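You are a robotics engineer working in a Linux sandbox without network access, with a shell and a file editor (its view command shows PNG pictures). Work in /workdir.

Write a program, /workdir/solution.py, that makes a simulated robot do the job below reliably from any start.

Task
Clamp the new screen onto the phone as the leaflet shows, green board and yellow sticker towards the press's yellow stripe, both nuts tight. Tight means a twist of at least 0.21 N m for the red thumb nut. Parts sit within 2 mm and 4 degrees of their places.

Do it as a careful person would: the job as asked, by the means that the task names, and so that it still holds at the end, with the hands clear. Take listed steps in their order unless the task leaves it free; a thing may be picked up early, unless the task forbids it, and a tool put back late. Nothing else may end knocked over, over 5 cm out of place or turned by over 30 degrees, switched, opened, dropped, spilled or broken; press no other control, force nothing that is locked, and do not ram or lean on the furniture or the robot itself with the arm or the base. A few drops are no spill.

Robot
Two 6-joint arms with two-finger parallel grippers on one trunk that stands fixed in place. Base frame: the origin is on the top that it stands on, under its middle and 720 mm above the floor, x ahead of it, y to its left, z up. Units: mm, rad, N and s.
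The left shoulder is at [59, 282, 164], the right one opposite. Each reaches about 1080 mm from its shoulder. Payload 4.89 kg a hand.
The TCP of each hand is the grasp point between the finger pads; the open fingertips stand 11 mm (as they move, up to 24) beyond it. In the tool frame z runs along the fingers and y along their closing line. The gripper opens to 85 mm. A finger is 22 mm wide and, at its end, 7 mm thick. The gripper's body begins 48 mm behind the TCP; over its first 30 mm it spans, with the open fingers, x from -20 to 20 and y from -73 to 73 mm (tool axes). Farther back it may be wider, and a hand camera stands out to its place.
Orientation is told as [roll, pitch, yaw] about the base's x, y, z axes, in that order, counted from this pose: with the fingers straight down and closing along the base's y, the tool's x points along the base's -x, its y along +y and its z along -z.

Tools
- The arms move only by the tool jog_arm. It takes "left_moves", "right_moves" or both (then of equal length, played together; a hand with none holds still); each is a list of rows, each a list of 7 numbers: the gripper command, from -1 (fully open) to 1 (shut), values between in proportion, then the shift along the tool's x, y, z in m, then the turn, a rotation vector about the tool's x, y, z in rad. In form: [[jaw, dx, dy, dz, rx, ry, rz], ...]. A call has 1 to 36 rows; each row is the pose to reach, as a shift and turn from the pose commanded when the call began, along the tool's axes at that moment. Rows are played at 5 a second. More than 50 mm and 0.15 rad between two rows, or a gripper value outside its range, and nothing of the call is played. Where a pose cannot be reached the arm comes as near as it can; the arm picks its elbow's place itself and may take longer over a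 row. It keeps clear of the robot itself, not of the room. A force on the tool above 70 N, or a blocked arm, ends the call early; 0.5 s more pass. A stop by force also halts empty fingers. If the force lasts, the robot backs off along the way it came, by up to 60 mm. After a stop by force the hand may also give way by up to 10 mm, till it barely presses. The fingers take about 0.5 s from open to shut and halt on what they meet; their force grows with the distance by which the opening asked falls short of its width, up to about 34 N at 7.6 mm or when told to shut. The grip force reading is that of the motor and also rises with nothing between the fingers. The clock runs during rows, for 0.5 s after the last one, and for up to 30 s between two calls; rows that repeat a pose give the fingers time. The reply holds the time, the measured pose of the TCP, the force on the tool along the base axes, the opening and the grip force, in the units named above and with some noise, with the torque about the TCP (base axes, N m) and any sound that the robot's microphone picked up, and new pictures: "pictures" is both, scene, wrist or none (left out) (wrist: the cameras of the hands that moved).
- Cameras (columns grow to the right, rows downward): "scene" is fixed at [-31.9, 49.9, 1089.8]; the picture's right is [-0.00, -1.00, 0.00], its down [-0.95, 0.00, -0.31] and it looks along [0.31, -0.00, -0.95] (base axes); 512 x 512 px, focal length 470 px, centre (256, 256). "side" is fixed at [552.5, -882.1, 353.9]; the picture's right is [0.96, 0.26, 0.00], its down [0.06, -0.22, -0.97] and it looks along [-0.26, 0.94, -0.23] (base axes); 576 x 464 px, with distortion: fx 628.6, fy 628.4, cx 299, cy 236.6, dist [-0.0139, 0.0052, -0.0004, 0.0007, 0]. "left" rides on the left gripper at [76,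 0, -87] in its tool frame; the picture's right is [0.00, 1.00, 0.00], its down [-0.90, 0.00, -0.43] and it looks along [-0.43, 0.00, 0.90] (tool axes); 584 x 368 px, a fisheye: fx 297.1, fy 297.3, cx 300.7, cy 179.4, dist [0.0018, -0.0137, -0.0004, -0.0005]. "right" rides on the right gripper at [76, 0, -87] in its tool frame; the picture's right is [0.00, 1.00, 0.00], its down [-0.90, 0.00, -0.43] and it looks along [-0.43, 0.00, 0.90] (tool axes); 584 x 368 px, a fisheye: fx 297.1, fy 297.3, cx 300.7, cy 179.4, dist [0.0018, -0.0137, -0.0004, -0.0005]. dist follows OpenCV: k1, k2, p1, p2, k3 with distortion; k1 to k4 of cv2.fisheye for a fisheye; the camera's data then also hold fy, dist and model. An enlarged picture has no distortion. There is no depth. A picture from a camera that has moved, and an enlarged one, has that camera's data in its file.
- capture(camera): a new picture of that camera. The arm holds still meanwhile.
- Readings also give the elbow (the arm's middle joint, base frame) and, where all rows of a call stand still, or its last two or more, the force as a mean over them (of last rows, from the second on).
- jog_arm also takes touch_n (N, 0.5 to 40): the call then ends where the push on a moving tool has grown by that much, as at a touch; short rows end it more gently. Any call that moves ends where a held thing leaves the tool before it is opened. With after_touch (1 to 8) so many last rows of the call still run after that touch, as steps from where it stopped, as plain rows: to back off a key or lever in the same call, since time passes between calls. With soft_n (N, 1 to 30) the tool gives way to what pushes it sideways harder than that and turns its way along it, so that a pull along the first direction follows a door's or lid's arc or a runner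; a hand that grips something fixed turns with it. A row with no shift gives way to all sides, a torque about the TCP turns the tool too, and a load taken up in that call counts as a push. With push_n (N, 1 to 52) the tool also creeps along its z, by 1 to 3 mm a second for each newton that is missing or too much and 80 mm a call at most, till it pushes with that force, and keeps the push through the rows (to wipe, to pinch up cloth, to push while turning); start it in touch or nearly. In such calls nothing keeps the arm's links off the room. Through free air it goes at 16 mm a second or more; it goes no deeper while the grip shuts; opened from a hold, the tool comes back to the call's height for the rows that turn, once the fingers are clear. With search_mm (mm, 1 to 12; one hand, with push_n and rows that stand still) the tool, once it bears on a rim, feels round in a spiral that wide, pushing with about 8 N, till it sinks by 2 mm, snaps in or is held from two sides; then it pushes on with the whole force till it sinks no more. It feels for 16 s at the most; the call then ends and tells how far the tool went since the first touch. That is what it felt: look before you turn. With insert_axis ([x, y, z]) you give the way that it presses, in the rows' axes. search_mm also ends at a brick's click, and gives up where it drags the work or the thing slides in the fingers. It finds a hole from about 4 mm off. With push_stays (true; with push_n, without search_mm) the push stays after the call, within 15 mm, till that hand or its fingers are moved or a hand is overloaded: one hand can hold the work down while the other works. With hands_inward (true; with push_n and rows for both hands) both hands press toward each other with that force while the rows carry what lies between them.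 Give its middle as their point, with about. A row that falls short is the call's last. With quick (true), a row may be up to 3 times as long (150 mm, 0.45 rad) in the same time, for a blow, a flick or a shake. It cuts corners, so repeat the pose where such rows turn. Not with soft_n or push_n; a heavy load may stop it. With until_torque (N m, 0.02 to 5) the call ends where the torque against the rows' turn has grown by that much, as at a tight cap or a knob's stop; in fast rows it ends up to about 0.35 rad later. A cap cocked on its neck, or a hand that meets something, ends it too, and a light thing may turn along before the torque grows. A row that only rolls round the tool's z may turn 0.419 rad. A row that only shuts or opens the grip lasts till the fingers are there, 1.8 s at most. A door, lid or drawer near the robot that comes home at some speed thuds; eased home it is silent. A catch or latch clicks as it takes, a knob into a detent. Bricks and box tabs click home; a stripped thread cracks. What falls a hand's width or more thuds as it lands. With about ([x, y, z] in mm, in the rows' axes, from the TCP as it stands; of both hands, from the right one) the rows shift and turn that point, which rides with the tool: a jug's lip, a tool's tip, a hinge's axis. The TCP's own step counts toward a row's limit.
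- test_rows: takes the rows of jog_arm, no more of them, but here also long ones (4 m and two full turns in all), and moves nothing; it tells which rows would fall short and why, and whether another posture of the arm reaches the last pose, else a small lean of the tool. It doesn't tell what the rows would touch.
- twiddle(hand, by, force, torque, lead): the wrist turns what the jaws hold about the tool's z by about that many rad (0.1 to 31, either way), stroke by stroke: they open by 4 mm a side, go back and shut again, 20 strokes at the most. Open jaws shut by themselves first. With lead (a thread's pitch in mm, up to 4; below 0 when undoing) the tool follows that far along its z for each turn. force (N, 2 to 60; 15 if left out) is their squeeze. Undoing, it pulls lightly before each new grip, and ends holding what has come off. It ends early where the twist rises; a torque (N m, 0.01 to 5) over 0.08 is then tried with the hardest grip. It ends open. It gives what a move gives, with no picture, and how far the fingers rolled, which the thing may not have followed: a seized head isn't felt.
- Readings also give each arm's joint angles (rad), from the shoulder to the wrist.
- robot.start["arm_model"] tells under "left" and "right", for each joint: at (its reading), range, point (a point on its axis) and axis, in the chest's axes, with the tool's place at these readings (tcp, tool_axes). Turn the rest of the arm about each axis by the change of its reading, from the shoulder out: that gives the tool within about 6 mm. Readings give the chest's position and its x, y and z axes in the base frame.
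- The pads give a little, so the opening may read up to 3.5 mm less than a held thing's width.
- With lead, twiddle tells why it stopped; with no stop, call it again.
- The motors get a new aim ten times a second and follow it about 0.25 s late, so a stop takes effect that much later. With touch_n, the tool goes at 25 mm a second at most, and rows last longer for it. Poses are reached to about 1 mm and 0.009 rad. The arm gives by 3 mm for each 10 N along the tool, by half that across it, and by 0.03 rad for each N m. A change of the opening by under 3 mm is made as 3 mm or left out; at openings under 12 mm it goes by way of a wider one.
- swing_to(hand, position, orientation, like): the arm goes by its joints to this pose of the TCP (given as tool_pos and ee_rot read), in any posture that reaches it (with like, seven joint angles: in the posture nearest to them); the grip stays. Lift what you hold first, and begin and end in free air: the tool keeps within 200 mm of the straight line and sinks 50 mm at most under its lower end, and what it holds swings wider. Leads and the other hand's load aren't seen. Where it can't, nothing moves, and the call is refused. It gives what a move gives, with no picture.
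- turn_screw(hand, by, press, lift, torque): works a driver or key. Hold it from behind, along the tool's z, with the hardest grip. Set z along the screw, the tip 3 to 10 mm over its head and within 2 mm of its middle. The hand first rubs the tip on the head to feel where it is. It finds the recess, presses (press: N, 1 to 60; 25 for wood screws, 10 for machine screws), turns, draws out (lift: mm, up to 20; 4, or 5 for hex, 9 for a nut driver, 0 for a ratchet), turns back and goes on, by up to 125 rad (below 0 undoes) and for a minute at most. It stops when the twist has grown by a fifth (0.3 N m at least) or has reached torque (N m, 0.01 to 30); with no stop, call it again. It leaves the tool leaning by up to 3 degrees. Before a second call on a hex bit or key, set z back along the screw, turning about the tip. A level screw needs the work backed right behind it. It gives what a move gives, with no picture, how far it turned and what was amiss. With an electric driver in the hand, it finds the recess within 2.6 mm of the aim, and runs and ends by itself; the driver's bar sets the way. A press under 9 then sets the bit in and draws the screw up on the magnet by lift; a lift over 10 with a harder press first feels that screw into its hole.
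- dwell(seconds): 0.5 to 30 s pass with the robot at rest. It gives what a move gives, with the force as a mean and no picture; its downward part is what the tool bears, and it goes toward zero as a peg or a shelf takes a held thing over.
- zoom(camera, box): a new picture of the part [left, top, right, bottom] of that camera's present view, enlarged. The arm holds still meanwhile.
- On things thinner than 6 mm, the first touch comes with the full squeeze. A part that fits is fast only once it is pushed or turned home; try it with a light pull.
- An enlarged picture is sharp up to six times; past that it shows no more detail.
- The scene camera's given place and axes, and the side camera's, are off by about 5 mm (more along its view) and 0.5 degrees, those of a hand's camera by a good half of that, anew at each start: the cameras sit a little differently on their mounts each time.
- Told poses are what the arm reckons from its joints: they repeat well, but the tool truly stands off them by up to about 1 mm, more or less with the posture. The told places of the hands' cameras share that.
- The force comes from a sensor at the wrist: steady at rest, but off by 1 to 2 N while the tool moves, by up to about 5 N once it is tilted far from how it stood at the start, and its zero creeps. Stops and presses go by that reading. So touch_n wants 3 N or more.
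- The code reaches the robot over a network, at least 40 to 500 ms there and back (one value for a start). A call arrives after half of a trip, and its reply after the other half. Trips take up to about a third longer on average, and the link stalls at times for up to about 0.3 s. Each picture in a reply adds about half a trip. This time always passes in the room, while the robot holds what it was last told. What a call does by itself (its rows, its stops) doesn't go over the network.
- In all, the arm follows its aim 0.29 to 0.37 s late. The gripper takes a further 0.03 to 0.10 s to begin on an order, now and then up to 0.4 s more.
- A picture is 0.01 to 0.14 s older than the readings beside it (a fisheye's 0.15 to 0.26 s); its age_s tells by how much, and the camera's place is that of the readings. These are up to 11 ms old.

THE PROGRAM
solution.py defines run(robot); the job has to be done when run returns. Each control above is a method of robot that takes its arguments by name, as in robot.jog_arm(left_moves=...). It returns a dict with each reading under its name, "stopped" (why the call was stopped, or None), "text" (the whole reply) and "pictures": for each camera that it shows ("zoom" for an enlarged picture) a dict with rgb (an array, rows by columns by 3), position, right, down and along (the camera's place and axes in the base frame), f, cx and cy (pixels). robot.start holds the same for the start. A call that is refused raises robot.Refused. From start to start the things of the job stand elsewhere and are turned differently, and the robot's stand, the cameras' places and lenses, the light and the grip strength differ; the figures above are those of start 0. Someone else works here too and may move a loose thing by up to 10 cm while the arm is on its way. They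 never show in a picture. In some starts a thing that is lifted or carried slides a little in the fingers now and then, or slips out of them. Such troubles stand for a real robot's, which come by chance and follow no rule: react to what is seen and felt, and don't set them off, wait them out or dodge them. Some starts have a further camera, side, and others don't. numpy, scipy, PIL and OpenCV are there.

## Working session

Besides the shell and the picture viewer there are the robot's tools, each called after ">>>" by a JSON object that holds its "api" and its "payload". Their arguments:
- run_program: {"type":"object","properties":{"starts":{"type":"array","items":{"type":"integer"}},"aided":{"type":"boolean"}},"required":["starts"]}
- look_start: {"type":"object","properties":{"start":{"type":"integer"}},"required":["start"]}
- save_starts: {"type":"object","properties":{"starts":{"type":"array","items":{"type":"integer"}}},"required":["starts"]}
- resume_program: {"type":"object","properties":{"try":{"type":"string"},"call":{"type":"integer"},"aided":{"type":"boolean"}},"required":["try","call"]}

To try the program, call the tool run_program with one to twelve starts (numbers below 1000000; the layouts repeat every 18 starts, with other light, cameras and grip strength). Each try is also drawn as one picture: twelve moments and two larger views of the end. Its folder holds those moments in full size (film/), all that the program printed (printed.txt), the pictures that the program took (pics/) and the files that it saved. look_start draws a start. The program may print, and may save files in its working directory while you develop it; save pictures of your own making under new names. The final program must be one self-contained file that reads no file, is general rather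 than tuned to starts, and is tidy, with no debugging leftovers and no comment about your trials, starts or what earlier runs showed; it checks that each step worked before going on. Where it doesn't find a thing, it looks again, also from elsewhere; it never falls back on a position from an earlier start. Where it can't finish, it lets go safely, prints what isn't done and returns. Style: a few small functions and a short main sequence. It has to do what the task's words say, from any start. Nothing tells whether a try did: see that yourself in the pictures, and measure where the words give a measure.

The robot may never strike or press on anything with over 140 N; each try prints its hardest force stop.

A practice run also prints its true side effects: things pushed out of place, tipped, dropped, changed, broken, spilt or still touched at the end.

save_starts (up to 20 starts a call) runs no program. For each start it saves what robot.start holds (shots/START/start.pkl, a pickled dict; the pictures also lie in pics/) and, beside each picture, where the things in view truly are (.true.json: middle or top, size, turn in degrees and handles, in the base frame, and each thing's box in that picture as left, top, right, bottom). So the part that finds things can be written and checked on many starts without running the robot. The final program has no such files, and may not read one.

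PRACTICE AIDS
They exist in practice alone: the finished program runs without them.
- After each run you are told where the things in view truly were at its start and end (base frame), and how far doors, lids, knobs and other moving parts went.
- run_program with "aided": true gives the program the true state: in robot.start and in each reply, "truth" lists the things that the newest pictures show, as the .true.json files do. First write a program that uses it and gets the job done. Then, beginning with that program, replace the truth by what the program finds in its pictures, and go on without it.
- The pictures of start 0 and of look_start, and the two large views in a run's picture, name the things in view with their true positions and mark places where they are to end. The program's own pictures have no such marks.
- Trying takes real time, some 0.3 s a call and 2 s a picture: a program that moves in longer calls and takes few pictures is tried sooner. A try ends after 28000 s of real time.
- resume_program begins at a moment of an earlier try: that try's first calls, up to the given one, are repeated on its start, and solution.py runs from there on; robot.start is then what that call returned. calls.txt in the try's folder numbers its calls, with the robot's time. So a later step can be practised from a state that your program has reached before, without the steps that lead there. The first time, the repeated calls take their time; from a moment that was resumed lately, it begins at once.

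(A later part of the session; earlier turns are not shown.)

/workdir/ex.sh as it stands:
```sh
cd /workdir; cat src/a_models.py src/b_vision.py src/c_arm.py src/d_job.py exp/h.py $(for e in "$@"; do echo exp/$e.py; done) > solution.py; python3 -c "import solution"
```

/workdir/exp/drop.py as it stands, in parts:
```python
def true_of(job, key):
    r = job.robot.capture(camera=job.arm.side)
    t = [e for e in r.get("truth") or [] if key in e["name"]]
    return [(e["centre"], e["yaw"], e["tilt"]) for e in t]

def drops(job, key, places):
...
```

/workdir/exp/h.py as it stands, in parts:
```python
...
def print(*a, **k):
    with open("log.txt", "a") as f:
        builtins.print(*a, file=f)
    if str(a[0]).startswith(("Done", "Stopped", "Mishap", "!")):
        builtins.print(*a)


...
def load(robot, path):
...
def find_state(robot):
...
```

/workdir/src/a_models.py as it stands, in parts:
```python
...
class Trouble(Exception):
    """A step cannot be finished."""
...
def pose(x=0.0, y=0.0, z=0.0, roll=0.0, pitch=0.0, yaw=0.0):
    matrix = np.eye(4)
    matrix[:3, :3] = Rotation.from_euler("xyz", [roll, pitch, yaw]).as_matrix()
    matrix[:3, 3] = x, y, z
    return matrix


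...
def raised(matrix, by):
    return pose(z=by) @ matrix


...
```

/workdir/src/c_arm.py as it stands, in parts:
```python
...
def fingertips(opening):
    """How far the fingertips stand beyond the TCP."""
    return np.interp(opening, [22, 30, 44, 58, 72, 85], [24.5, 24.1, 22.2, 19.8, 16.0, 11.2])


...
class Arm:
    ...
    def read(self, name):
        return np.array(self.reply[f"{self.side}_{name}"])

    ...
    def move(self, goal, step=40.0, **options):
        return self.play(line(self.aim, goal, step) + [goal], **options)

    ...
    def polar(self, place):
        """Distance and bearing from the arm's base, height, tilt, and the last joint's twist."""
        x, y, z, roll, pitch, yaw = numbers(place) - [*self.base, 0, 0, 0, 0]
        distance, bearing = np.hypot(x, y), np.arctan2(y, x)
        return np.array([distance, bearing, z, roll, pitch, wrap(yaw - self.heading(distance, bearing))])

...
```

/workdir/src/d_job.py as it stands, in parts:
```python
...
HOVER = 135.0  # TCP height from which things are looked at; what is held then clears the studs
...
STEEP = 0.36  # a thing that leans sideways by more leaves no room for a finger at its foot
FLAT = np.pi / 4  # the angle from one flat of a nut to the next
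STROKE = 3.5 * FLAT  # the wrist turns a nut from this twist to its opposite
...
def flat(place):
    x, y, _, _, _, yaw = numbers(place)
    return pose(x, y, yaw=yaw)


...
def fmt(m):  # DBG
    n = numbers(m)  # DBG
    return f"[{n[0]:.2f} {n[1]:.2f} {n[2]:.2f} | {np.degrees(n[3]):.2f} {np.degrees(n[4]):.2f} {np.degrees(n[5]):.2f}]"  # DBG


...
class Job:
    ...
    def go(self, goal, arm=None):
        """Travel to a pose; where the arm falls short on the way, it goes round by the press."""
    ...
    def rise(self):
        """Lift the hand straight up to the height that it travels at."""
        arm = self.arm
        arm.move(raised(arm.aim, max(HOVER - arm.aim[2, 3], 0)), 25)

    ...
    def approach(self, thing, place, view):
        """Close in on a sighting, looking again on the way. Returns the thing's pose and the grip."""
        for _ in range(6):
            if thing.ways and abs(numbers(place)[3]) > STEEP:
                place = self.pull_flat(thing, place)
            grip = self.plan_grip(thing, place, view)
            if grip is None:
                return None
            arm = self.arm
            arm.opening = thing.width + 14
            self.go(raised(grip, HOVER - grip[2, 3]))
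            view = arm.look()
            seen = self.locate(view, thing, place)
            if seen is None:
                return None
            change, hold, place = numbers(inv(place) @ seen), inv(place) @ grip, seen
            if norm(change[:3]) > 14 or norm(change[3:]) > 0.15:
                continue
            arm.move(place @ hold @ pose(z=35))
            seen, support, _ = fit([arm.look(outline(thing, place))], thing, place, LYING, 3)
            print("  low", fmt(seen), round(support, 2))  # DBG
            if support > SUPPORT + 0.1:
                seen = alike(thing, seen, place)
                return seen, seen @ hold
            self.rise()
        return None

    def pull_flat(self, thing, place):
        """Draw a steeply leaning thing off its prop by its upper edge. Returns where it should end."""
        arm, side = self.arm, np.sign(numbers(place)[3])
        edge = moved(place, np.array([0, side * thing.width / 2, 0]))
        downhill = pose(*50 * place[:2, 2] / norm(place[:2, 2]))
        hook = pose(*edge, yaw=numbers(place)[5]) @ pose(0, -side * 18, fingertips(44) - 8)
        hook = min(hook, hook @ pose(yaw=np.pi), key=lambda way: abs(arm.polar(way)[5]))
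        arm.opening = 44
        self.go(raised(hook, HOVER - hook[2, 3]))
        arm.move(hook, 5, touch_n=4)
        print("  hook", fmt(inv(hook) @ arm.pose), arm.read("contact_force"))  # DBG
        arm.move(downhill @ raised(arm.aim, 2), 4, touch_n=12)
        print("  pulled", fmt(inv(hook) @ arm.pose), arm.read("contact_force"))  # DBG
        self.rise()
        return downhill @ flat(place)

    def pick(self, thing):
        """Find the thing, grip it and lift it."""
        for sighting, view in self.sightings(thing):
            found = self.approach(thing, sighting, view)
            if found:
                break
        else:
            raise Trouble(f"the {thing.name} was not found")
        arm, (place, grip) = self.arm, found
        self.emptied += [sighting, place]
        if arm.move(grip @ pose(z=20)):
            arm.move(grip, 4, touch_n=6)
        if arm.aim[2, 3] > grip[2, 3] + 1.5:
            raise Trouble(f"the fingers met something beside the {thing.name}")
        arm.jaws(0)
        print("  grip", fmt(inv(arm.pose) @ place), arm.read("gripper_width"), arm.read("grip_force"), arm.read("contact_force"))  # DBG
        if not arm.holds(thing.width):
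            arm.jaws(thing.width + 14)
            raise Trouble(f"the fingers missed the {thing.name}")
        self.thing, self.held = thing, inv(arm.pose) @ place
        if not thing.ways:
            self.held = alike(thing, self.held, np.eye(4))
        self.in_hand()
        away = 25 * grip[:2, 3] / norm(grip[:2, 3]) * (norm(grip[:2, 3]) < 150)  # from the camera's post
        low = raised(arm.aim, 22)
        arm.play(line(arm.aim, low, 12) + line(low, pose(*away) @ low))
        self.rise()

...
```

```bash
cd /workdir; cut -c1-170 runs/033_start8/log.txt | grep -vE "seated|  press|in hand" | head -90
```

```text
state /workdir/runs/028_start8/state_3.pkl 117
  sighting [270.00 -158.00 0.00 | 0.00 0.00 100.00] 0.95
  plan right 3 0
  hover right [('[270.47 -158.47 -0.25 | 0.27 -0.10 98.52]', 1.0), ('[270.47 -158.48 -0.25 | 0.28 -0.11 98.52]', 1.0)]
  low [270.80 -158.19 0.24 | 0.20 0.07 98.55] 1.0
  grip [-0.02 0.31 -21.36 | -0.09 -0.05 -179.92] 55.6 28.2 [0.4 0.5 0.6]
! DROP (0, -55, 0) [([329.0, 60.0, 27.0], 90.0, 29)]
  sighting [328.00 66.00 0.00 | 0.00 0.00 85.00] 0.41
  plan right 64 0
  hover right [('[327.46 59.40 23.68 | 28.11 0.13 90.15]', 0.99), ('[327.46 59.36 23.81 | 28.21 0.14 90.15]', 0.99), ('[327.45 59.36 24.11 | 28.36 0.42 90.15]', 0.99)]
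  KEY 156 jog_arm stopped in row 18 (right hand) the force on the tool changed by as much as was asked; the commanded pose now lies on the row's line, as far along as the
  hook [-0.21 -0.62 2.15 | 0.11 -0.11 -0.14] [-0.4  0.7  2.9]
  pulled [0.16 -50.12 3.95 | 0.00 -0.11 -0.14] [-0.1  1.   1.3]
  plan right 31 0
  hover right [('[334.71 59.77 14.49 | 6.19 0.75 90.17]', 0.97), ('[334.70 59.77 14.50 | 6.22 0.76 90.18]', 0.97), ('[334.67 59.80 14.31 | 6.56 0.67 90.17]', 0.97)]
  plan right 48 0
  hover right [('[334.57 59.91 14.36 | 6.46 0.23 90.08]', 0.92), ('[334.57 59.91 14.37 | 6.46 0.23 90.08]', 0.92), ('[334.57 59.88 14.57 | 6.58 0.45 90.08]', 0.91)]
  low [334.87 60.40 13.93 | 7.12 0.44 90.05] 0.92
  KEY 168 jog_arm stopped in row 6 (right hand) the force on the tool changed by as much as was asked; the commanded pose now lies on the row's line, as far along as the 
! trouble the fingers met something beside the blue pad [([336.0, 60.0, 17.0], 90.0, 7)]
  sighting [336.00 64.00 0.00 | 0.00 0.00 95.00] 0.5
  plan right 70 15
  hover right [('[336.29 59.91 13.26 | 4.45 -0.34 90.17]', 0.97), ('[336.29 59.91 13.26 | 4.41 -0.36 90.17]', 0.96), ('[336.29 59.87 13.49 | 4.62 -0.24 90.17]', 0.96)]
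  low [335.74 60.10 13.50 | 5.87 -0.06 90.02] 0.96
  KEY 184 jog_arm stopped in row 6 (right hand) the force on the tool changed by as much as was asked; the commanded pose now lies on the row's line, as far along as the 
! trouble the fingers met something beside the blue pad [([337.0, 60.0, 17.0], 90.0, 7)]
  sighting [338.00 66.00 0.00 | 0.00 0.00 95.00] 0.5
  plan right 71 -15
  hover right [('[337.47 60.08 12.92 | 6.11 -0.27 90.03]', 1.0), ('[337.48 60.13 12.70 | 5.66 -0.26 90.03]', 0.99), ('[337.48 60.12 12.73 | 5.76 -0.24 90.02]', 0.99)]
  plan right 74 -15
  hover right [('[337.30 60.14 12.72 | 6.42 -0.20 90.12]', 1.0), ('[337.30 60.14 12.72 | 6.45 -0.20 90.12]', 1.0), ('[337.30 60.09 12.89 | 6.46 -0.16 90.13]', 1.0)]
  low [337.19 60.06 13.47 | 6.85 -0.04 90.15] 0.9
  KEY 203 jog_arm stopped in row 6 (right hand) the force on the tool changed by as much as was asked; the commanded pose now lies on the row's line, as far along as the 
! trouble the fingers met something beside the blue pad [([339.0, 60.0, 16.0], 90.0, 7)]
  sighting [340.00 64.00 0.00 | 0.00 0.00 95.00] 0.49
  plan right 67 0
  hover right [('[339.54 59.98 12.43 | 5.77 -0.58 90.07]', 1.0), ('[339.53 60.01 12.18 | 6.02 -0.70 90.06]', 0.99), ('[339.53 60.01 12.18 | 6.04 -0.71 90.06]', 0.99)]
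  low [339.30 60.12 13.18 | 6.44 0.02 90.13] 0.92
  KEY 219 jog_arm stopped in row 6 (right hand) the force on the tool changed by as much as was asked; the commanded pose now lies on the row's line, as far along as the 
! trouble the fingers met something beside the blue pad [([340.0, 60.0, 16.0], 90.0, 7)]
```

```bash
cd /workdir; tail -2 runs/033_start8/calls.txt; cat >> exp/h.py <<'E'


def load_at(robot, path, side):
    job = load(robot, path)
    for a in job.arms:
        a.reply = robot.start; a.aim = a.pose; a.opening = float(a.read("gripper_width"))
    job.arm = job.arms[side == "right"]
    return job
E
cat > exp/e19.py <<'E'

def run(robot):
    job = load_at(robot, "/workdir/runs/028_start8/state_3.pkl", "right")
    arm = job.arm
    c = np.array([340., 60, 19])
    for opening, push, d in ((20, 5, (25, 0)), (20, 5, (40, 0)), (20, 5, (0, -30))):
        arm.opening = opening
        goal = pose(*c[:2], c[2] + fingertips(opening) - 3, yaw=np.pi / 2)
        job.go(raised(goal, HOVER - goal[2, 3]))
        arm.move(raised(goal, 15))
        arm.move(raised(goal, -20), 4, touch_n=4)
        print("!", arm.pose[2, 3], arm.read("contact_force"))
        arm.move(pose(*d) @ arm.aim, 4, push_n=push); arm.aim = arm.pose
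        print("!", arm.pose[2, 3], arm.read("contact_force"), arm.reply["stopped"])
        job.rise()
        t = true_of(job, "blue"); print("!", t, true_of(job, "gold pr"))
        c = np.array(t[0][0]) + [0, 0, 3]
E
bash ex.sh drop e19
```

```text
220 649.7 s capture
221 651.9 s jog_arm
```

>>> {"api": "resume_program", "payload": {"try": "033_start8", "call": 221, "aided": true}}

```text
start 8: the program ran to its end; ended at 686 s after 21 calls; force stops 0; side effects: none; picture: runs/034_start8/film.png
truly, at the start (base frame, mm): red press pad middle [89.0, 177.0, 3.0], turned 127.0 degrees; white phone body middle [274.0, 265.0, 4.0], turned 93.0 degrees; new phone screen middle [452.0, 97.0, 10.0], turned -92.0 degrees; blue press pad middle [271.0, -158.0, 3.0], turned -82.0 degrees; gold pressure bar middle [375.0, 59.0, 5.0], turned -93.0 degrees; white collar middle [173.0, -140.0, 5.0], turned -40.0 degrees; white collar middle [91.0, 39.0, 5.0], turned -71.0 degrees; red thumb nut middle [487.0, -245.0, 8.0], turned 162.0 degrees; red thumb nut middle [347.0, -158.0, 8.0], turned 32.0 degrees; screen press leaflet middle [605.0, 55.0, 133.0], turned -89.0 degrees; black thumb nut middle [423.0, -280.0, 8.0], turned -90.0 degrees; small white monitor middle [505.0, -385.0, 43.0], turned -90.0 degrees; black thumb nut middle [365.0, -280.0, 8.0], turned -90.0 degrees; short orange spacer middle [430.0, -357.0, 10.0], turned -90.0 degrees
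truly, at the end (base frame, mm): red press pad middle [272.0, 60.0, 19.0], turned 90.0 degrees; white phone body middle [272.0, 60.0, 26.0], turned -90.0 degrees; new phone screen middle [273.0, 60.0, 30.0], turned -90.0 degrees; blue press pad middle [347.0, 52.0, 13.0], turned 90.0 degrees; gold pressure bar middle [375.0, 53.0, 5.0], turned -93.0 degrees; white collar middle [173.0, -140.0, 5.0], turned -40.0 degrees; white collar middle [91.0, 39.0, 5.0], turned -71.0 degrees; red thumb nut middle [487.0, -245.0, 8.0], turned 162.0 degrees; red thumb nut middle [347.0, -158.0, 8.0], turned 32.0 degrees; screen press middle [272.0, 60.0, 37.0], turned -90.0 degrees; screen rest middle [453.0, 97.0, 4.0], turned -92.0 degrees; screen press leaflet middle [605.0, 55.0, 133.0], turned -89.0 degrees; black thumb nut middle [365.0, -280.0, 8.0], turned -90.0 degrees; gold board clamp middle [305.0, -279.0, 4.0], turned -90.0 degrees; black thumb nut middle [423.0, -280.0, 8.0], turned -90.0 degrees; gold board clamp middle [250.0, -279.0, 4.0], turned -90.0 degrees
! 44.8 [-0.9 -0.2  1.7]
! 42.1 [-2.5 -0.6  4. ] None
! [([345.0, 60.0, 16.0], 90.0, 6)] [([375.0, 59.0, 5.0], -93.0, 0)]
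! 44.5 [-0.5  0.5  2.8]
! 39.8 [-2.2 -0.6  4. ] None
! [([347.0, 60.0, 12.0], 90.0, 16)] [([375.0, 59.0, 5.0], -93.0, 0)]
! 39.6 [ 0.1 -4.2 14.8]
! 39.8 [-0.4  2.5  6. ] None
! [([347.0, 52.0, 13.0], 90.0, 1)] [([375.0, 53.0, 5.0], -93.0, 0)]
```

```bash
cd /workdir; python3 - <<'E'
p='src/d_job.py'; s=open(p).read()
def rep(a,b,cnt=1):
    global s
    assert s.count(a)==cnt, (s.count(a), a)
    s=s.replace(a,b)
a=s.index('    def pull_flat(self'); b=s.index('    def pick(self')
s=s[:a]+'''    def shove(self, thing, place):
        """Push a thing by its end, away from the press, to give the fingers room. Returns its new place."""
        arm = self.arm
        way = flat(place) @ pose(yaw=np.pi * (place[:2, 0] @ (place - self.press)[:2, 3] < 0))
        start = way @ pose(-thing.length / 2 - 18, 0, max(place[2, 3] - 2, 1.5) + fingertips(0))
        start = pose(*thing.height * place[:2, 2]) @ start @ pose(yaw=np.pi / 2)
        start = min(start, start @ pose(yaw=np.pi), key=lambda hand: abs(arm.polar(hand)[5]))
        arm.opening = 0
        self.go(raised(start, HOVER - start[2, 3]))
        if not arm.move(start, 5, touch_n=4):
            arm.move(raised(arm.aim, 2))
        print("  hook", fmt(inv(start) @ arm.pose), arm.read("contact_force"))  # DBG
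        arm.move(pose(*SHOVE * way[:2, 0]) @ arm.aim, 6, touch_n=6)
        print("  pulled", fmt(inv(start) @ arm.pose), arm.read("contact_force"))  # DBG
        shift = (arm.aim - start)[:2, 3]
        self.rise()
        return pose(*0.9 * shift) @ flat(place)

'''+s[b:]
rep("place = self.pull_flat(thing, place)","place = self.shove(thing, place)")
rep('''            raise Trouble(f"the fingers met something beside the {thing.name}")
''','''            if self.mishaps and thing.ways:
                self.rise()
                self.shove(thing, place)
            raise Trouble(f"the fingers met something beside the {thing.name}")
''')
rep('''FLAT = np.pi''','''SHOVE = 130.0  # far enough to push a thing past the brackets and a stud
FLAT = np.pi''')
open(p,'w').write(s)
E
bash ex.sh drop e18
```

```text
(no output)
```

>>> {"api": "resume_program", "payload": {"try": "028_start8", "call": 117, "aided": true}}

```text
start 8: the program ran to its end; ended at 965 s after 221 calls; force stops 0; side effects: none; picture: runs/035_start8/film.png
truly, at the start (base frame, mm): red press pad middle [89.0, 177.0, 3.0], turned 127.0 degrees; white phone body middle [274.0, 265.0, 4.0], turned 93.0 degrees; new phone screen middle [452.0, 97.0, 10.0], turned -92.0 degrees; blue press pad middle [271.0, -158.0, 3.0], turned -82.0 degrees; gold pressure bar middle [375.0, 59.0, 5.0], turned -93.0 degrees; white collar middle [173.0, -140.0, 5.0], turned -40.0 degrees; white collar middle [91.0, 39.0, 5.0], turned -71.0 degrees; red thumb nut middle [487.0, -245.0, 8.0], turned 162.0 degrees; red thumb nut middle [347.0, -158.0, 8.0], turned 32.0 degrees; screen press leaflet middle [605.0, 55.0, 133.0], turned -89.0 degrees; black thumb nut middle [423.0, -280.0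, 8.0], turned -90.0 degrees; small white monitor middle [505.0, -385.0, 43.0], turned -90.0 degrees; black thumb nut middle [365.0, -280.0, 8.0], turned -90.0 degrees; short orange spacer middle [430.0, -357.0, 10.0], turned -90.0 degrees
truly, at the end (base frame, mm): red press pad middle [272.0, 60.0, 19.0], turned 90.0 degrees; white phone body middle [272.0, 60.0, 26.0], turned -90.0 degrees; new phone screen middle [272.0, 60.0, 30.0], turned -90.0 degrees; blue press pad middle [371.0, 220.0, 3.0], turned -180.0 degrees; gold pressure bar middle [375.0, 59.0, 5.0], turned -93.0 degrees; white collar middle [173.0, -140.0, 5.0], turned -40.0 degrees; white collar middle [91.0, 39.0, 5.0], turned -71.0 degrees; red thumb nut middle [487.0, -245.0, 8.0], turned 162.0 degrees; red thumb nut middle [347.0, -158.0, 8.0], turned 32.0 degrees; screen rest middle [453.0, 97.0, 4.0], turned -92.0 degrees; screen press middle [272.0, 60.0, 37.0], turned -90.0 degrees; screen press leaflet middle [605.0, 55.0, 133.0], turned -89.0 degrees; orange ringer middle [300.0, 595.0, 3.0], turned -90.0 degrees
! DROP (0, -55, 0) [([328.0, 59.0, 27.0], 92.0, 29)]
! picked 1 [46.34 0.23 -21.54 | 0.52 -1.49 0.14] 145
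! DROP (0, -40, 0.3) [([321.0, 114.0, 24.0], 91.0, 48)]
! picked 1 [0.40 -0.13 -21.47 | -0.01 -0.19 0.08] 169
! DROP (0, 0, 1.2) [([273.0, 60.0, 35.0], -22.0, 0)]
! picked 1 [-0.10 -0.12 -21.93 | 0.11 0.09 0.09] 88
! DROP (60, 0, 0) [([272.0, 120.0, 65.0], 89.0, 29)]
! picked 1 [15.39 -0.10 -20.86 | 0.31 -0.22 -179.67] 94
! DROP (0, -90, 0) [([362.0, 46.0, 13.0], 90.0, 0)]
! picked 1 [0.12 -0.14 -21.37 | 0.04 -0.02 -179.88] 76
```

```bash
cd /workdir; cut -c1-110 runs/035_start8/log.txt | grep -vE "seated|  press|in hand|KEY.*as was|KEY.*as much" | tail -n +7 | head -90
```

```text
! DROP (0, -55, 0) [([328.0, 59.0, 27.0], 92.0, 29)]
  sighting [326.00 66.00 0.00 | 0.00 0.00 95.00] 0.41
  plan right 64 0
  hover right [('[326.29 58.44 24.77 | 28.00 -0.75 91.83]', 0.99), ('[326.30 58.42 24.83 | 28.07 -0.78 91.83]'
  hook [0.41 0.27 0.53 | 0.29 -0.11 0.06] [0.1 0.9 2.2]
  pulled [0.55 -130.20 0.43 | 0.29 -0.11 0.06] [-0.7  1.5  1.9]
  plan right 62 0
  hover right [('[336.18 -2.73 13.37 | 6.41 -0.01 95.49]', 0.98), ('[336.15 -2.76 13.41 | 6.14 0.03 95.49]', 0
  plan right 52 -48
  hover right [('[336.06 -2.68 13.68 | 5.79 0.16 95.60]', 0.94), ('[336.06 -2.35 12.97 | 5.77 -0.16 95.62]', 0
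  low [335.83 -1.35 13.51 | 6.47 0.42 95.61] 0.86
  grip [47.73 -0.22 -21.36 | 0.28 -0.21 -0.05] 56.0 28.4 [-0.2 -0.2  4.9]
! picked 1 [46.34 0.23 -21.54 | 0.52 -1.49 0.14] 145
! DROP (0, -40, 0.3) [([321.0, 114.0, 24.0], 91.0, 48)]
  sighting [312.00 136.00 0.00 | 0.00 0.00 90.00] 0.44
  plan left 59 30
  hover left [('[318.22 113.45 20.58 | 48.09 0.70 90.89]', 0.67), ('[313.24 122.41 44.21 | 42.16 -8.68 92.00]'
  hook [0.14 -0.78 0.42 | -0.11 -0.11 -0.09] [0.  0.5 0.2]
  pulled [-0.25 129.14 0.42 | -0.11 -0.11 -0.09] [ 0.3 -0.5 -0.1]
  plan left 5 0
  hover left [('[332.77 227.97 0.36 | 0.09 0.17 79.89]', 0.97), ('[332.78 227.98 0.34 | -0.12 0.23 79.89]', 0.
  plan left 2 0
  hover left [('[332.65 227.95 0.32 | 0.02 0.24 79.99]', 0.98), ('[332.65 227.95 0.33 | 0.02 0.24 79.99]', 0.9
  low [332.53 228.24 0.47 | -0.01 0.18 80.02] 0.99
  grip [0.08 0.37 -21.13 | -0.01 -0.10 -0.08] 56.0 28.5 [-0.6  0.4  4. ]
! picked 1 [0.40 -0.13 -21.47 | -0.01 -0.19 0.08] 169
! DROP (0, 0, 1.2) [([273.0, 60.0, 35.0], -22.0, 0)]
  sighting [270.00 54.00 0.00 | 0.00 0.00 160.00] 0.49
  plan left 64 0
  hover left [('[273.07 60.02 32.34 | 0.01 0.04 158.14]', 1.0), ('[273.07 60.02 32.34 | 0.01 0.04 158.13]', 1.
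  plan left 63 0
  hover left [('[273.25 60.11 32.50 | -0.00 0.03 158.14]', 1.0), ('[273.23 60.12 32.32 | 0.01 -0.09 158.14]', 
  low [272.90 60.07 32.51 | -0.13 -0.06 158.13] 1.0
  grip [0.02 -0.07 -21.99 | 0.10 0.06 0.05] 56.0 28.6 [-0.1  0.6  3.1]
! picked 1 [-0.10 -0.12 -21.93 | 0.11 0.09 0.09] 88
! DROP (60, 0, 0) [([272.0, 120.0, 65.0], 89.0, 29)]
  sighting [266.00 122.00 0.00 | 0.00 0.00 95.00] 0.51
  plan left 44 15
  hover left [('[271.95 120.95 63.00 | 0.06 -28.30 89.11]', 1.0), ('[271.95 120.98 63.06 | 0.18 -28.32 89.11]'
  plan left 13 15
  hover left [('[271.66 121.05 62.71 | 0.72 -28.26 89.25]', 1.0), ('[271.66 121.05 62.71 | 0.72 -28.26 89.26]'
  low [271.89 121.16 63.04 | 0.23 -28.50 89.27] 1.0
  grip [15.33 0.39 -21.22 | 0.18 0.03 -179.87] 56.0 28.4 [ 1.1 -0.5  1.2]
! picked 1 [15.39 -0.10 -20.86 | 0.31 -0.22 -179.67] 94
! DROP (0, -90, 0) [([362.0, 46.0, 13.0], 90.0, 0)]
  sighting [362.00 44.00 0.00 | 0.00 0.00 90.00] 0.68
  plan left 60 0
  hover left [('[361.69 45.31 10.24 | 0.11 0.04 89.54]', 1.0), ('[361.69 45.31 10.23 | 0.11 0.05 89.54]', 1.0)
  low [362.03 45.23 10.49 | 0.05 -0.03 89.55] 1.0
  grip [-0.13 0.03 -21.41 | 0.05 -0.03 -179.87] 56.0 29.0 [0.3 0.4 2.7]
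! picked 1 [0.12 -0.14 -21.37 | 0.04 -0.02 -179.88] 76
  laid [370.70 220.00 21.90 | 0.00 -0.11 -0.17] [0.3 0.2 0. ]
```

```bash
cd /workdir; cat > exp/e18.py <<'E'

def run(robot):
    job = load(robot, find_state(robot))
    key, places = {
        1: ("phone body", [(0, 55, 0), (0, 0, 0.1), (20, -30, 0.5), (0, -95, 1.0)]),
        2: ("new phone", [(0, 130, 0), (0, -55, 0), (0, 8, 0), (0, -110, 0.2)]),
        4: ("gold pr", [(0, 50, 0), (0, 10, 0), (0, 0, 1.0), (10, -30, 0.3)]),
        5: ("collar", [(86, -95, 0), (40, -30, 0), (80, 0, 0), (0, -50, 0, 0.5), (86, -95, 0, 0.6)]),
        7: ("red thumb", [(86, -95, 0), (40, -30, 0), (0, -50, 0), (80, 0, 0), (86, -95, 0, 0.6)]),
    }[len(job.placed)]
    drops(job, key, places)
E
bash ex.sh drop e18
```

```text
(no output)
```

>>> {"api": "resume_program", "payload": {"try": "028_start8", "call": 66, "aided": true}}

```text
start 8: the program ran to its end; ended at 842 s after 165 calls; force stops 0; side effects: none; picture: runs/036_start8/film.png
truly, at the start (base frame, mm): red press pad middle [89.0, 177.0, 3.0], turned 127.0 degrees; white phone body middle [274.0, 265.0, 4.0], turned 93.0 degrees; new phone screen middle [452.0, 97.0, 10.0], turned -92.0 degrees; blue press pad middle [271.0, -158.0, 3.0], turned -82.0 degrees; gold pressure bar middle [375.0, 59.0, 5.0], turned -93.0 degrees; white collar middle [173.0, -140.0, 5.0], turned -40.0 degrees; white collar middle [91.0, 39.0, 5.0], turned -71.0 degrees; red thumb nut middle [487.0, -245.0, 8.0], turned 162.0 degrees; red thumb nut middle [347.0, -158.0, 8.0], turned 32.0 degrees; screen press leaflet middle [605.0, 55.0, 133.0], turned -89.0 degrees; black thumb nut middle [423.0, -280.0, 8.0], turned -90.0 degrees; small white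 monitor middle [505.0, -385.0, 43.0], turned -90.0 degrees; black thumb nut middle [365.0, -280.0, 8.0], turned -90.0 degrees; short orange spacer middle [430.0, -357.0, 10.0], turned -90.0 degrees
truly, at the end (base frame, mm): red press pad middle [272.0, 60.0, 19.0], turned 90.0 degrees; white phone body middle [273.0, 61.0, 40.0], turned 95.0 degrees; new phone screen middle [452.0, 97.0, 10.0], turned -92.0 degrees; blue press pad middle [271.0, -158.0, 3.0], turned -82.0 degrees; gold pressure bar middle [375.0, 59.0, 5.0], turned -93.0 degrees; white collar middle [173.0, -140.0, 5.0], turned -40.0 degrees; white collar middle [91.0, 39.0, 5.0], turned -71.0 degrees; red thumb nut middle [487.0, -245.0, 8.0], turned 162.0 degrees; red thumb nut middle [347.0, -158.0, 8.0], turned 32.0 degrees; screen press middle [272.0, 60.0, 37.0], turned -90.0 degrees
! DROP (0, 55, 0) [([200.0, 57.0, 12.0], 89.0, 17)]
! picked 1 [-0.38 -0.14 -21.78 | 0.09 0.16 0.10] 247
! DROP (0, 0, 0.1) [([273.0, 61.0, 40.0], 95.0, 0)]
! trouble the phone body was not found [([273.0, 61.0, 40.0], 95.0, 0)]
! trouble the phone body was not found [([273.0, 61.0, 40.0], 95.0, 0)]
! trouble the phone body was not found [([273.0, 61.0, 40.0], 95.0, 0)]
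! trouble the phone body was not found [([273.0, 61.0, 40.0], 95.0, 0)]
```

>>> {"api": "resume_program", "payload": {"try": "028_start8", "call": 92, "aided": true}}

```text
start 8: the program crashed; ended at 253 s after 0 calls; force stops 0; side effects: none; picture: runs/037_start8/film.png
truly, at the start (base frame, mm): red press pad middle [89.0, 177.0, 3.0], turned 127.0 degrees; white phone body middle [274.0, 265.0, 4.0], turned 93.0 degrees; new phone screen middle [452.0, 97.0, 10.0], turned -92.0 degrees; blue press pad middle [271.0, -158.0, 3.0], turned -82.0 degrees; gold pressure bar middle [375.0, 59.0, 5.0], turned -93.0 degrees; white collar middle [173.0, -140.0, 5.0], turned -40.0 degrees; white collar middle [91.0, 39.0, 5.0], turned -71.0 degrees; red thumb nut middle [487.0, -245.0, 8.0], turned 162.0 degrees; red thumb nut middle [347.0, -158.0, 8.0], turned 32.0 degrees; screen press leaflet middle [605.0, 55.0, 133.0], turned -89.0 degrees; black thumb nut middle [423.0, -280.0, 8.0], turned -90.0 degrees; small white monitor middle [505.0, -385.0, 43.0], turned -90.0 degrees; black thumb nut middle [365.0, -280.0, 8.0], turned -90.0 degrees; short orange spacer middle [430.0, -357.0, 10.0], turned -90.0 degrees
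truly, at the end (base frame, mm): red press pad middle [272.0, 60.0, 19.0], turned 90.0 degrees; white phone body middle [272.0, 60.0, 26.0], turned -90.0 degrees; new phone screen middle [452.0, 97.0, 10.0], turned -92.0 degrees; blue press pad middle [271.0, -158.0, 3.0], turned -82.0 degrees; gold pressure bar middle [375.0, 59.0, 5.0], turned -93.0 degrees; white collar middle [173.0, -140.0, 5.0], turned -40.0 degrees; white collar middle [91.0, 39.0, 5.0], turned -71.0 degrees; red thumb nut middle [487.0, -245.0, 8.0], turned 162.0 degrees; red thumb nut middle [347.0, -158.0, 8.0], turned 32.0 degrees; screen press middle [272.0, 60.0, 37.0], turned -90.0 degrees; screen press leaflet middle [605.0, 55.0, 133.0], turned -89.0 degrees; gold board clamp middle [250.0, -279.0, 4.0], turned -90.0 degrees; gold board clamp middle [305.0, -279.0, 4.0], turned -90.0 degrees; black thumb nut middle [365.0, -280.0, 8.0], turned -90.0 degrees; black thumb nut middle [423.0, -280.0, 8.0], turned -90.0 degrees
Traceback (most recent call last):
  File "solution.py", line 1188, in run
    job = load(robot, find_state(robot))
  File "solution.py", line 1087, in load
    count, state = pickle.load(open(path, "rb"))
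                               ~~~~^^^^^^^^^^^^
TypeError: expected str, bytes or os.PathLike object, not NoneType
```

>>> {"api": "resume_program", "payload": {"try": "028_start8", "call": 142, "aided": true}}

```text
start 8: the program ran to its end; ended at 1649 s after 478 calls; force stops 0; side effects: none; picture: runs/038_start8/film.png
truly, at the start (base frame, mm): red press pad middle [89.0, 177.0, 3.0], turned 127.0 degrees; white phone body middle [274.0, 265.0, 4.0], turned 93.0 degrees; new phone screen middle [452.0, 97.0, 10.0], turned -92.0 degrees; blue press pad middle [271.0, -158.0, 3.0], turned -82.0 degrees; gold pressure bar middle [375.0, 59.0, 5.0], turned -93.0 degrees; white collar middle [173.0, -140.0, 5.0], turned -40.0 degrees; white collar middle [91.0, 39.0, 5.0], turned -71.0 degrees; red thumb nut middle [487.0, -245.0, 8.0], turned 162.0 degrees; red thumb nut middle [347.0, -158.0, 8.0], turned 32.0 degrees; screen press leaflet middle [605.0, 55.0, 133.0], turned -89.0 degrees; black thumb nut middle [423.0, -280.0, 8.0], turned -90.0 degrees; small white monitor middle [505.0, -385.0, 43.0], turned -90.0 degrees; black thumb nut middle [365.0, -280.0, 8.0], turned -90.0 degrees; short orange spacer middle [430.0, -357.0, 10.0], turned -90.0 degrees
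truly, at the end (base frame, mm): red press pad middle [272.0, 60.0, 19.0], turned 90.0 degrees; white phone body middle [272.0, 60.0, 26.0], turned -90.0 degrees; new phone screen middle [272.0, 60.0, 30.0], turned -90.0 degrees; blue press pad middle [272.0, 60.0, 35.0], turned -90.0 degrees; gold pressure bar middle [170.0, 160.0, 5.0], turned -90.0 degrees; white collar middle [173.0, -140.0, 5.0], turned -40.0 degrees; white collar middle [91.0, 39.0, 5.0], turned -71.0 degrees; red thumb nut middle [487.0, -245.0, 8.0], turned 162.0 degrees; red thumb nut middle [347.0, -158.0, 8.0], turned 32.0 degrees; screen press middle [272.0, 60.0, 37.0], turned -90.0 degrees; screen rest middle [453.0, 97.0, 4.0], turned -92.0 degrees; orange ringer middle [300.0, 595.0, 3.0], turned -90.0 degrees
! DROP (0, 50, 0) [([222.0, 62.0, 23.0], 90.0, 52)]
! trouble the fingers met something beside the pressure bar [([199.0, 220.0, 5.0], 90.0, 0)]
! picked 2 [0.13 0.19 -23.73 | 0.04 -0.11 -0.00] 587
! DROP (0, 10, 0) [([198.0, 219.0, 5.0], 91.0, 0)]
! picked 1 [0.76 0.11 -23.31 | -0.03 0.02 -0.04] 202
! DROP (0, 0, 1.0) [([273.0, 60.0, 43.0], -32.0, 0)]
! picked 1 [-0.39 0.03 -23.61 | -0.01 -0.06 -0.02] 84
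! DROP (10, -30, 0.3) [([335.0, 72.0, 14.0], -90.0, 23)]
! trouble the fingers met something beside the pressure bar [([345.0, 135.0, 5.0], -90.0, 0)]
! trouble the fingers met something beside the pressure bar [([346.0, 153.0, 5.0], -90.0, 0)]
! trouble the fingers met something beside the pressure bar [([346.0, 212.0, 5.0], -90.0, 0)]
! picked 4 [29.99 -0.14 -23.07 | -0.10 -0.12 179.95] 347
```

>>> {"api": "resume_program", "payload": {"try": "028_start8", "call": 168, "aided": true}}

```text
start 8: the program ran to its end; ended at 3222 s after 1217 calls; force stops 0; side effects: pressing leaflet is still touched; picture: runs/039_start8/film.png
truly, at the start (base frame, mm): red press pad middle [89.0, 177.0, 3.0], turned 127.0 degrees; white phone body middle [274.0, 265.0, 4.0], turned 93.0 degrees; new phone screen middle [452.0, 97.0, 10.0], turned -92.0 degrees; blue press pad middle [271.0, -158.0, 3.0], turned -82.0 degrees; gold pressure bar middle [375.0, 59.0, 5.0], turned -93.0 degrees; white collar middle [173.0, -140.0, 5.0], turned -40.0 degrees; white collar middle [91.0, 39.0, 5.0], turned -71.0 degrees; red thumb nut middle [487.0, -245.0, 8.0], turned 162.0 degrees; red thumb nut middle [347.0, -158.0, 8.0], turned 32.0 degrees; screen press leaflet middle [605.0, 55.0, 133.0], turned -89.0 degrees; black thumb nut middle [423.0, -280.0, 8.0], turned -90.0 degrees; small white monitor middle [505.0, -385.0, 43.0], turned -90.0 degrees; black thumb nut middle [365.0, -280.0, 8.0], turned -90.0 degrees; short orange spacer middle [430.0, -357.0, 10.0], turned -90.0 degrees
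truly, at the end (base frame, mm): red press pad middle [272.0, 60.0, 19.0], turned 90.0 degrees; white phone body middle [272.0, 60.0, 26.0], turned -90.0 degrees; new phone screen middle [272.0, 60.0, 30.0], turned -90.0 degrees; blue press pad middle [272.0, 60.0, 35.0], turned -90.0 degrees; gold pressure bar middle [272.0, 60.0, 43.0], turned -90.0 degrees; white collar middle [487.0, 145.0, 10.0], turned -154.0 degrees; white collar middle [281.0, 109.0, 58.0], turned 10.0 degrees; red thumb nut middle [487.0, -245.0, 8.0], turned 162.0 degrees; red thumb nut middle [347.0, -158.0, 8.0], turned 32.0 degrees; black thumb nut middle [423.0, -280.0, 8.0], turned -90.0 degrees; small white monitor middle [505.0, -385.0, 43.0], turned -90.0 degrees; short orange spacer middle [430.0, -357.0, 10.0], turned -90.0 degrees; black thumb nut middle [365.0, -280.0, 8.0], turned -90.0 degrees; monitor rest middle [505.0, -385.0, 9.0], turned -90.0 degrees; long black spacer middle [430.0, -425.0, 28.0], turned -90.0 degrees; gold board clamp middle [305.0, -279.0, 4.0], turned -90.0 degrees
! DROP (86, -95, 0) [([352.0, 143.0, 5.0], 148.0, 0), ([91.0, 39.0, 5.0], -71.0, 0)]
! picked 1 [-0.24 -0.18 -26.74 | 0.01 -0.66 0.00] 92
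! DROP (40, -30, 0) [([488.0, 119.0, 5.0], 125.0, 0), ([91.0, 39.0, 5.0], -71.0, 0)]
! trouble the fingers missed the collar [([488.0, 119.0, 5.0], 125.0, 0), ([91.0, 39.0, 5.0], -71.0, 0)]
! picked 2 [0.01 -0.15 -26.54 | -0.06 -0.07 0.00] 169
! DROP (80, 0, 0) [([488.0, 119.0, 5.0], 125.0, 0), ([281.0, 109.0, 58.0], 10.0, 90)]
! fell in
! trouble the right arm could not get through [([488.0, 119.0, 5.0], 125.0, 0), ([281.0, 109.0, 58.0], 10.0, 90)]
! picked 2 [0.82 -0.21 -27.14 | -0.19 -0.24 0.00] 529
! DROP (0, -50, 0, 0.5) [([487.0, 145.0, 10.0], -154.0, 90), ([281.0, 109.0, 58.0], 10.0, 90)]
! fell in
! trouble the right arm could not get through [([487.0, 145.0, 10.0], -154.0, 90), ([281.0, 109.0, 58.0], 10.0, 90)]
! trouble the left arm could not get through [([487.0, 145.0, 10.0], -154.0, 90), ([281.0, 109.0, 58.0], 10.0, 90)]
! trouble the right arm could not get through [([487.0, 145.0, 10.0], -154.0, 90), ([281.0, 109.0, 58.0], 10.0, 90)]
! trouble the right arm could not get through [([487.0, 145.0, 10.0], -154.0, 90), ([281.0, 109.0, 58.0], 10.0, 90)]
```

>>> {"api": "resume_program", "payload": {"try": "028_start8", "call": 220, "aided": true}}

```text
start 8: the program crashed; ended at 479 s after 0 calls; force stops 0; side effects: none; picture: runs/040_start8/film.png
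truly, at the start (base frame, mm): red press pad middle [89.0, 177.0, 3.0], turned 127.0 degrees; white phone body middle [274.0, 265.0, 4.0], turned 93.0 degrees; new phone screen middle [452.0, 97.0, 10.0], turned -92.0 degrees; blue press pad middle [271.0, -158.0, 3.0], turned -82.0 degrees; gold pressure bar middle [375.0, 59.0, 5.0], turned -93.0 degrees; white collar middle [173.0, -140.0, 5.0], turned -40.0 degrees; white collar middle [91.0, 39.0, 5.0], turned -71.0 degrees; red thumb nut middle [487.0, -245.0, 8.0], turned 162.0 degrees; red thumb nut middle [347.0, -158.0, 8.0], turned 32.0 degrees; screen press leaflet middle [605.0, 55.0, 133.0], turned -89.0 degrees; black thumb nut middle [423.0, -280.0, 8.0], turned -90.0 degrees; small white monitor middle [505.0, -385.0, 43.0], turned -90.0 degrees; black thumb nut middle [365.0, -280.0, 8.0], turned -90.0 degrees; short orange spacer middle [430.0, -357.0, 10.0], turned -90.0 degrees
truly, at the end (base frame, mm): blue press pad middle [272.0, 60.0, 35.0], turned -90.0 degrees; gold pressure bar middle [272.0, 60.0, 43.0], turned -90.0 degrees; white collar middle [272.0, 146.0, 53.0], turned 160.0 degrees; white collar middle [270.0, 5.0, 53.0], turned -67.0 degrees; red thumb nut middle [487.0, -245.0, 8.0], turned 162.0 degrees; red thumb nut middle [347.0, -158.0, 8.0], turned 32.0 degrees; screen press middle [272.0, 60.0, 37.0], turned -90.0 degrees; screen rest middle [453.0, 97.0, 4.0], turned -92.0 degrees; gold board clamp middle [250.0, -279.0, 4.0], turned -90.0 degrees; gold board clamp middle [305.0, -279.0, 4.0], turned -90.0 degrees; black thumb nut middle [365.0, -280.0, 8.0], turned -90.0 degrees; screen press leaflet middle [605.0, 55.0, 133.0], turned -89.0 degrees; black thumb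 nut middle [423.0, -280.0, 8.0], turned -90.0 degrees; short orange spacer middle [430.0, -357.0, 10.0], turned -90.0 degrees; teal board cradle middle [265.0, -400.0, 4.0], turned -90.0 degrees; red phone board middle [350.0, -400.0, 10.0], turned -90.0 degrees
Traceback (most recent call last):
  File "solution.py", line 1188, in run
    job = load(robot, find_state(robot))
  File "solution.py", line 1087, in load
    count, state = pickle.load(open(path, "rb"))
                               ~~~~^^^^^^^^^^^^
TypeError: expected str, bytes or os.PathLike object, not NoneType
```

```bash
cd /workdir; grep -E "seated|DROP|fell|trouble|picked|sighting|plan|STOP|grip \[|KEY" runs/039_start8/log.txt | grep -v "as much as" | cut -c1-125 | awk '/plan/{printf "(%s %s)", $2,$3; next} {print}' | head -100; echo; grep -h -A4 "=====.*collar" runs/028_start*/printed.txt | grep sighting | cut -c1-80; for s in 3 6 8 11; do awk '/===== collar/{f=1} /===== thumb/{f=0} f' runs/028_start$s/printed.txt | grep seated; done
```

```text
  sighting [174.00 -140.00 0.00 | 0.00 0.00 0.00] 0.98
(right 3)(right 2)(right 2)  grip [0.02 -0.28 -26.36 | -0.01 0.19 90.22] 22.0 28.8 [0.  1.1 1.6]
  KEY 188 jog_arm heard thud
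! DROP (86, -95, 0) [([352.0, 143.0, 5.0], 148.0, 0), ([91.0, 39.0, 5.0], -71.0, 0)]
  seated [10.72 -0.05 -9.90 | -0.09 0.50 -0.00] 0.25
  seated [0.64 -0.10 3.34 | 0.16 0.61 0.00] 0.21
  seated [0.43 0.01 3.94 | -0.26 0.37 -0.00] 0.23
  sighting [350.00 142.00 0.00 | 0.00 0.00 0.00] 0.91
(left 0)  grip [-0.33 0.35 -26.32 | -0.18 -0.28 30.08] 22.0 28.5 [0.  0.3 0.3]
! picked 1 [-0.24 -0.18 -26.74 | 0.01 -0.66 0.00] 92
! DROP (40, -30, 0) [([488.0, 119.0, 5.0], 125.0, 0), ([91.0, 39.0, 5.0], -71.0, 0)]
  seated [0.54 -0.13 4.22 | -0.34 0.28 -0.00] 0.27
  seated [-0.26 0.11 3.80 | 0.05 -0.33 -0.00] 0.39
  seated [0.03 -0.03 3.64 | -0.18 0.42 -0.00] 0.27
  sighting [90.00 40.00 0.00 | 0.00 0.00 0.00] 0.98
(left 2)(left 2)(left 2)(left 2)(left 2)  grip [-0.33 -0.03 -25.91 | -0.06 0.32 -164.95] 0.0 23.1 [0.  0.3 0.3]
! trouble the fingers missed the collar [([488.0, 119.0, 5.0], 125.0, 0), ([91.0, 39.0, 5.0], -71.0, 0)]
  sighting [90.00 40.00 0.00 | 0.00 0.00 0.00] 0.94
(left 4)(left 3)(left 4)  grip [-0.21 0.02 -26.85 | 0.05 0.07 89.93] 20.4 28.7 [0.5 0.4 0.7]
! picked 2 [0.01 -0.15 -26.54 | -0.06 -0.07 0.00] 169
! DROP (80, 0, 0) [([488.0, 119.0, 5.0], 125.0, 0), ([281.0, 109.0, 58.0], 10.0, 90)]
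  seated [-0.03 0.22 5.09 | -0.06 -0.10 0.00] 0.27
  seated [-0.43 0.17 0.21 | -0.15 -0.20 0.00] 0.48
! fell in
  sighting [488.00 116.00 0.00 | 0.00 0.00 0.00] 0.64
(left 18)(left 27)(left 28)(left 26)  sighting [232.00 -36.00 0.00 | 0.00 0.00 0.00] 0.53
(right 20)(right 0)(right 60)(right 54)  sighting [308.00 -36.00 0.00 | 0.00 0.00 0.00] 0.52
(right 30)(right 32)(right 38)(right 61)(right 8)(left 61)  sighting [536.00 -424.00 0.00 | 0.00 0.00 0.00] 0.47
(right 15)(right 31)  STOP 485 jog_arm stopped in row 12 (right hand): the arm was blocked (hand on something outside); the commanded pose is now
  KEY 485 jog_arm the right wrist leant on something, up to 140 N 
  KEY 485 jog_arm hardest press of base, trunk or arm so far 126 N
  KEY 485 jog_arm stops so far 1
  KEY 485 jog_arm stopped in row 12 (right hand) the arm was blocked (hand on something outside); the commanded pose is now t
! trouble the right arm could not get through [([488.0, 119.0, 5.0], 125.0, 0), ([281.0, 109.0, 58.0], 10.0, 90)]
  KEY 487 jog_arm hardest press of base, trunk or arm so far 126 N
  KEY 487 jog_arm stops so far 1
  KEY 488 jog_arm hardest press of base, trunk or arm so far 126 N
  KEY 488 jog_arm stops so far 1
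  KEY 489 jog_arm hardest press of base, trunk or arm so far 126 N
  KEY 489 jog_arm stops so far 1
  KEY 491 jog_arm hardest press of base, trunk or arm so far 126 N
  KEY 491 jog_arm stops so far 1
  KEY 492 jog_arm hardest press of base, trunk or arm so far 126 N
  KEY 492 jog_arm stops so far 1
  sighting [488.00 118.00 0.00 | 0.00 0.00 0.00] 0.75
  KEY 494 jog_arm hardest press of base, trunk or arm so far 126 N
  KEY 494 jog_arm stops so far 1
  KEY 495 jog_arm hardest press of base, trunk or arm so far 126 N
  KEY 495 jog_arm stops so far 1
  KEY 496 jog_arm hardest press of base, trunk or arm so far 126 N
  KEY 496 jog_arm stops so far 1
  KEY 497 jog_arm hardest press of base, trunk or arm so far 126 N
  KEY 497 jog_arm stops so far 1
  KEY 498 jog_arm hardest press of base, trunk or arm so far 126 N
  KEY 498 jog_arm stops so far 1
  KEY 499 jog_arm hardest press of base, trunk or arm so far 126 N
  KEY 499 jog_arm stops so far 1
(left 21)  KEY 501 jog_arm hardest press of base, trunk or arm so far 126 N
  KEY 501 jog_arm stops so far 1
  KEY 503 jog_arm hardest press of base, trunk or arm so far 126 N
  KEY 503 jog_arm stops so far 1
  KEY 505 jog_arm hardest press of base, trunk or arm so far 126 N
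  KEY 505 jog_arm stops so far 1
  KEY 506 jog_arm hardest press of base, trunk or arm so far 126 N
  KEY 506 jog_arm stops so far 1
  KEY 507 jog_arm hardest press of base, trunk or arm so far 126 N
  KEY 507 jog_arm stops so far 1
  grip [0.22 0.23 -26.47 | -0.22 0.02 0.29] 21.6 28.9 [ 0.  -0.4  0.4]
  KEY 509 jog_arm hardest press of base, trunk or arm so far 126 N
  KEY 509 jog_arm stops so far 1
  KEY 510 jog_arm hardest press of base, trunk or arm so far 126 N
  KEY 510 jog_arm stops so far 1
! picked 2 [0.82 -0.21 -27.14 | -0.19 -0.24 0.00] 529
  KEY 511 jog_arm hardest press of base, trunk or arm so far 126 N
  KEY 511 jog_arm stops so far 1
  KEY 512 jog_arm hardest press of base, trunk or arm so far 126 N
  KEY 512 jog_arm stops so far 1
  KEY 513 jog_arm hardest press of base, trunk or arm so far 126 N
  KEY 513 jog_arm stops so far 1
  KEY 514 jog_arm hardest press of base, trunk or arm so far 126 N
  KEY 514 jog_arm stops so far 1
  KEY 515 dwell hardest press of base, trunk or arm so far 126 N
  KEY 515 dwell stops so far 1
! DROP (0, -50, 0, 0.5) [([487.0, 145.0, 10.0], -154.0, 90), ([281.0, 109.0, 58.0], 10.0, 90)]
  KEY 517 jog_arm hardest press of base, trunk or arm so far 126 N
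  KEY 517 jog_arm stops so far 1
  KEY 518 jog_arm hardest press of base, trunk or arm so far 126 N
  KEY 518 jog_arm stops so far 1
  KEY 519 jog_arm hardest press of base, trunk or arm so far 126 N
  KEY 519 jog_arm stops so far 1
  seated [0.32 0.05 4.95 | 0.17 0.38 0.00] 0.33
  KEY 522 jog_arm hardest press of base, trunk or arm so far 126 N
  KEY 522 jog_arm stops so far 1
  seated [0.62 -0.18 2.20 | -0.02 0.02 -0.00] 0.47
! fell in
  KEY 525 jog_arm hardest press of base, trunk or arm so far 126 N
  KEY 525 jog_arm stops so far 1
  KEY 526 jog_arm hardest press of base, trunk or arm so far 126 N
  KEY 526 jog_arm stops so far 1
  KEY 528 jog_arm hardest press of base, trunk or arm so far 126 N

  sighting [198.00 -178.00 0.00 | 0.00 0.00 0.00] 1.0
  sighting [166.00 -54.00 0.00 | 0.00 0.00 0.00] 0.94
  sighting [346.00 -98.00 0.00 | 0.00 0.00 0.00] 0.94
  sighting [490.00 -148.00 0.00 | 0.00 0.00 0.00] 0.99
  sighting [408.00 -266.00 0.00 | 0.00 0.00 0.00] 0.96
  sighting [144.00 140.00 0.00 | 0.00 0.00 0.00] 0.96
  sighting [26.00 -198.00 0.00 | 0.00 0.00 0.00] 0.85
  sighting [174.00 -140.00 0.00 | 0.00 0.00 0.00] 0.98
  sighting [90.00 40.00 0.00 | 0.00 0.00 0.00] 0.95
  seated [-0.36 -0.20 -0.08 | -0.11 -0.77 0.00] 0.78
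  seated [-0.48 -0.31 0.30 | -0.20 -0.80 0.00] 0.79
  seated [-0.27 -0.29 0.11 | -0.05 -0.90 0.00] 0.76
  seated [-0.55 0.25 0.14 | 0.30 -0.91 -0.00] 0.81
  seated [-0.23 -0.00 -0.06 | 0.05 -0.63 -0.00] 0.79
  seated [-0.51 0.05 0.22 | 0.16 -0.80 -0.00] 0.79
  seated [-0.20 -0.50 0.17 | -0.21 -0.79 0.00] 0.8
  seated [-0.15 0.37 0.50 | 0.28 -0.69 -0.00] 0.81
```

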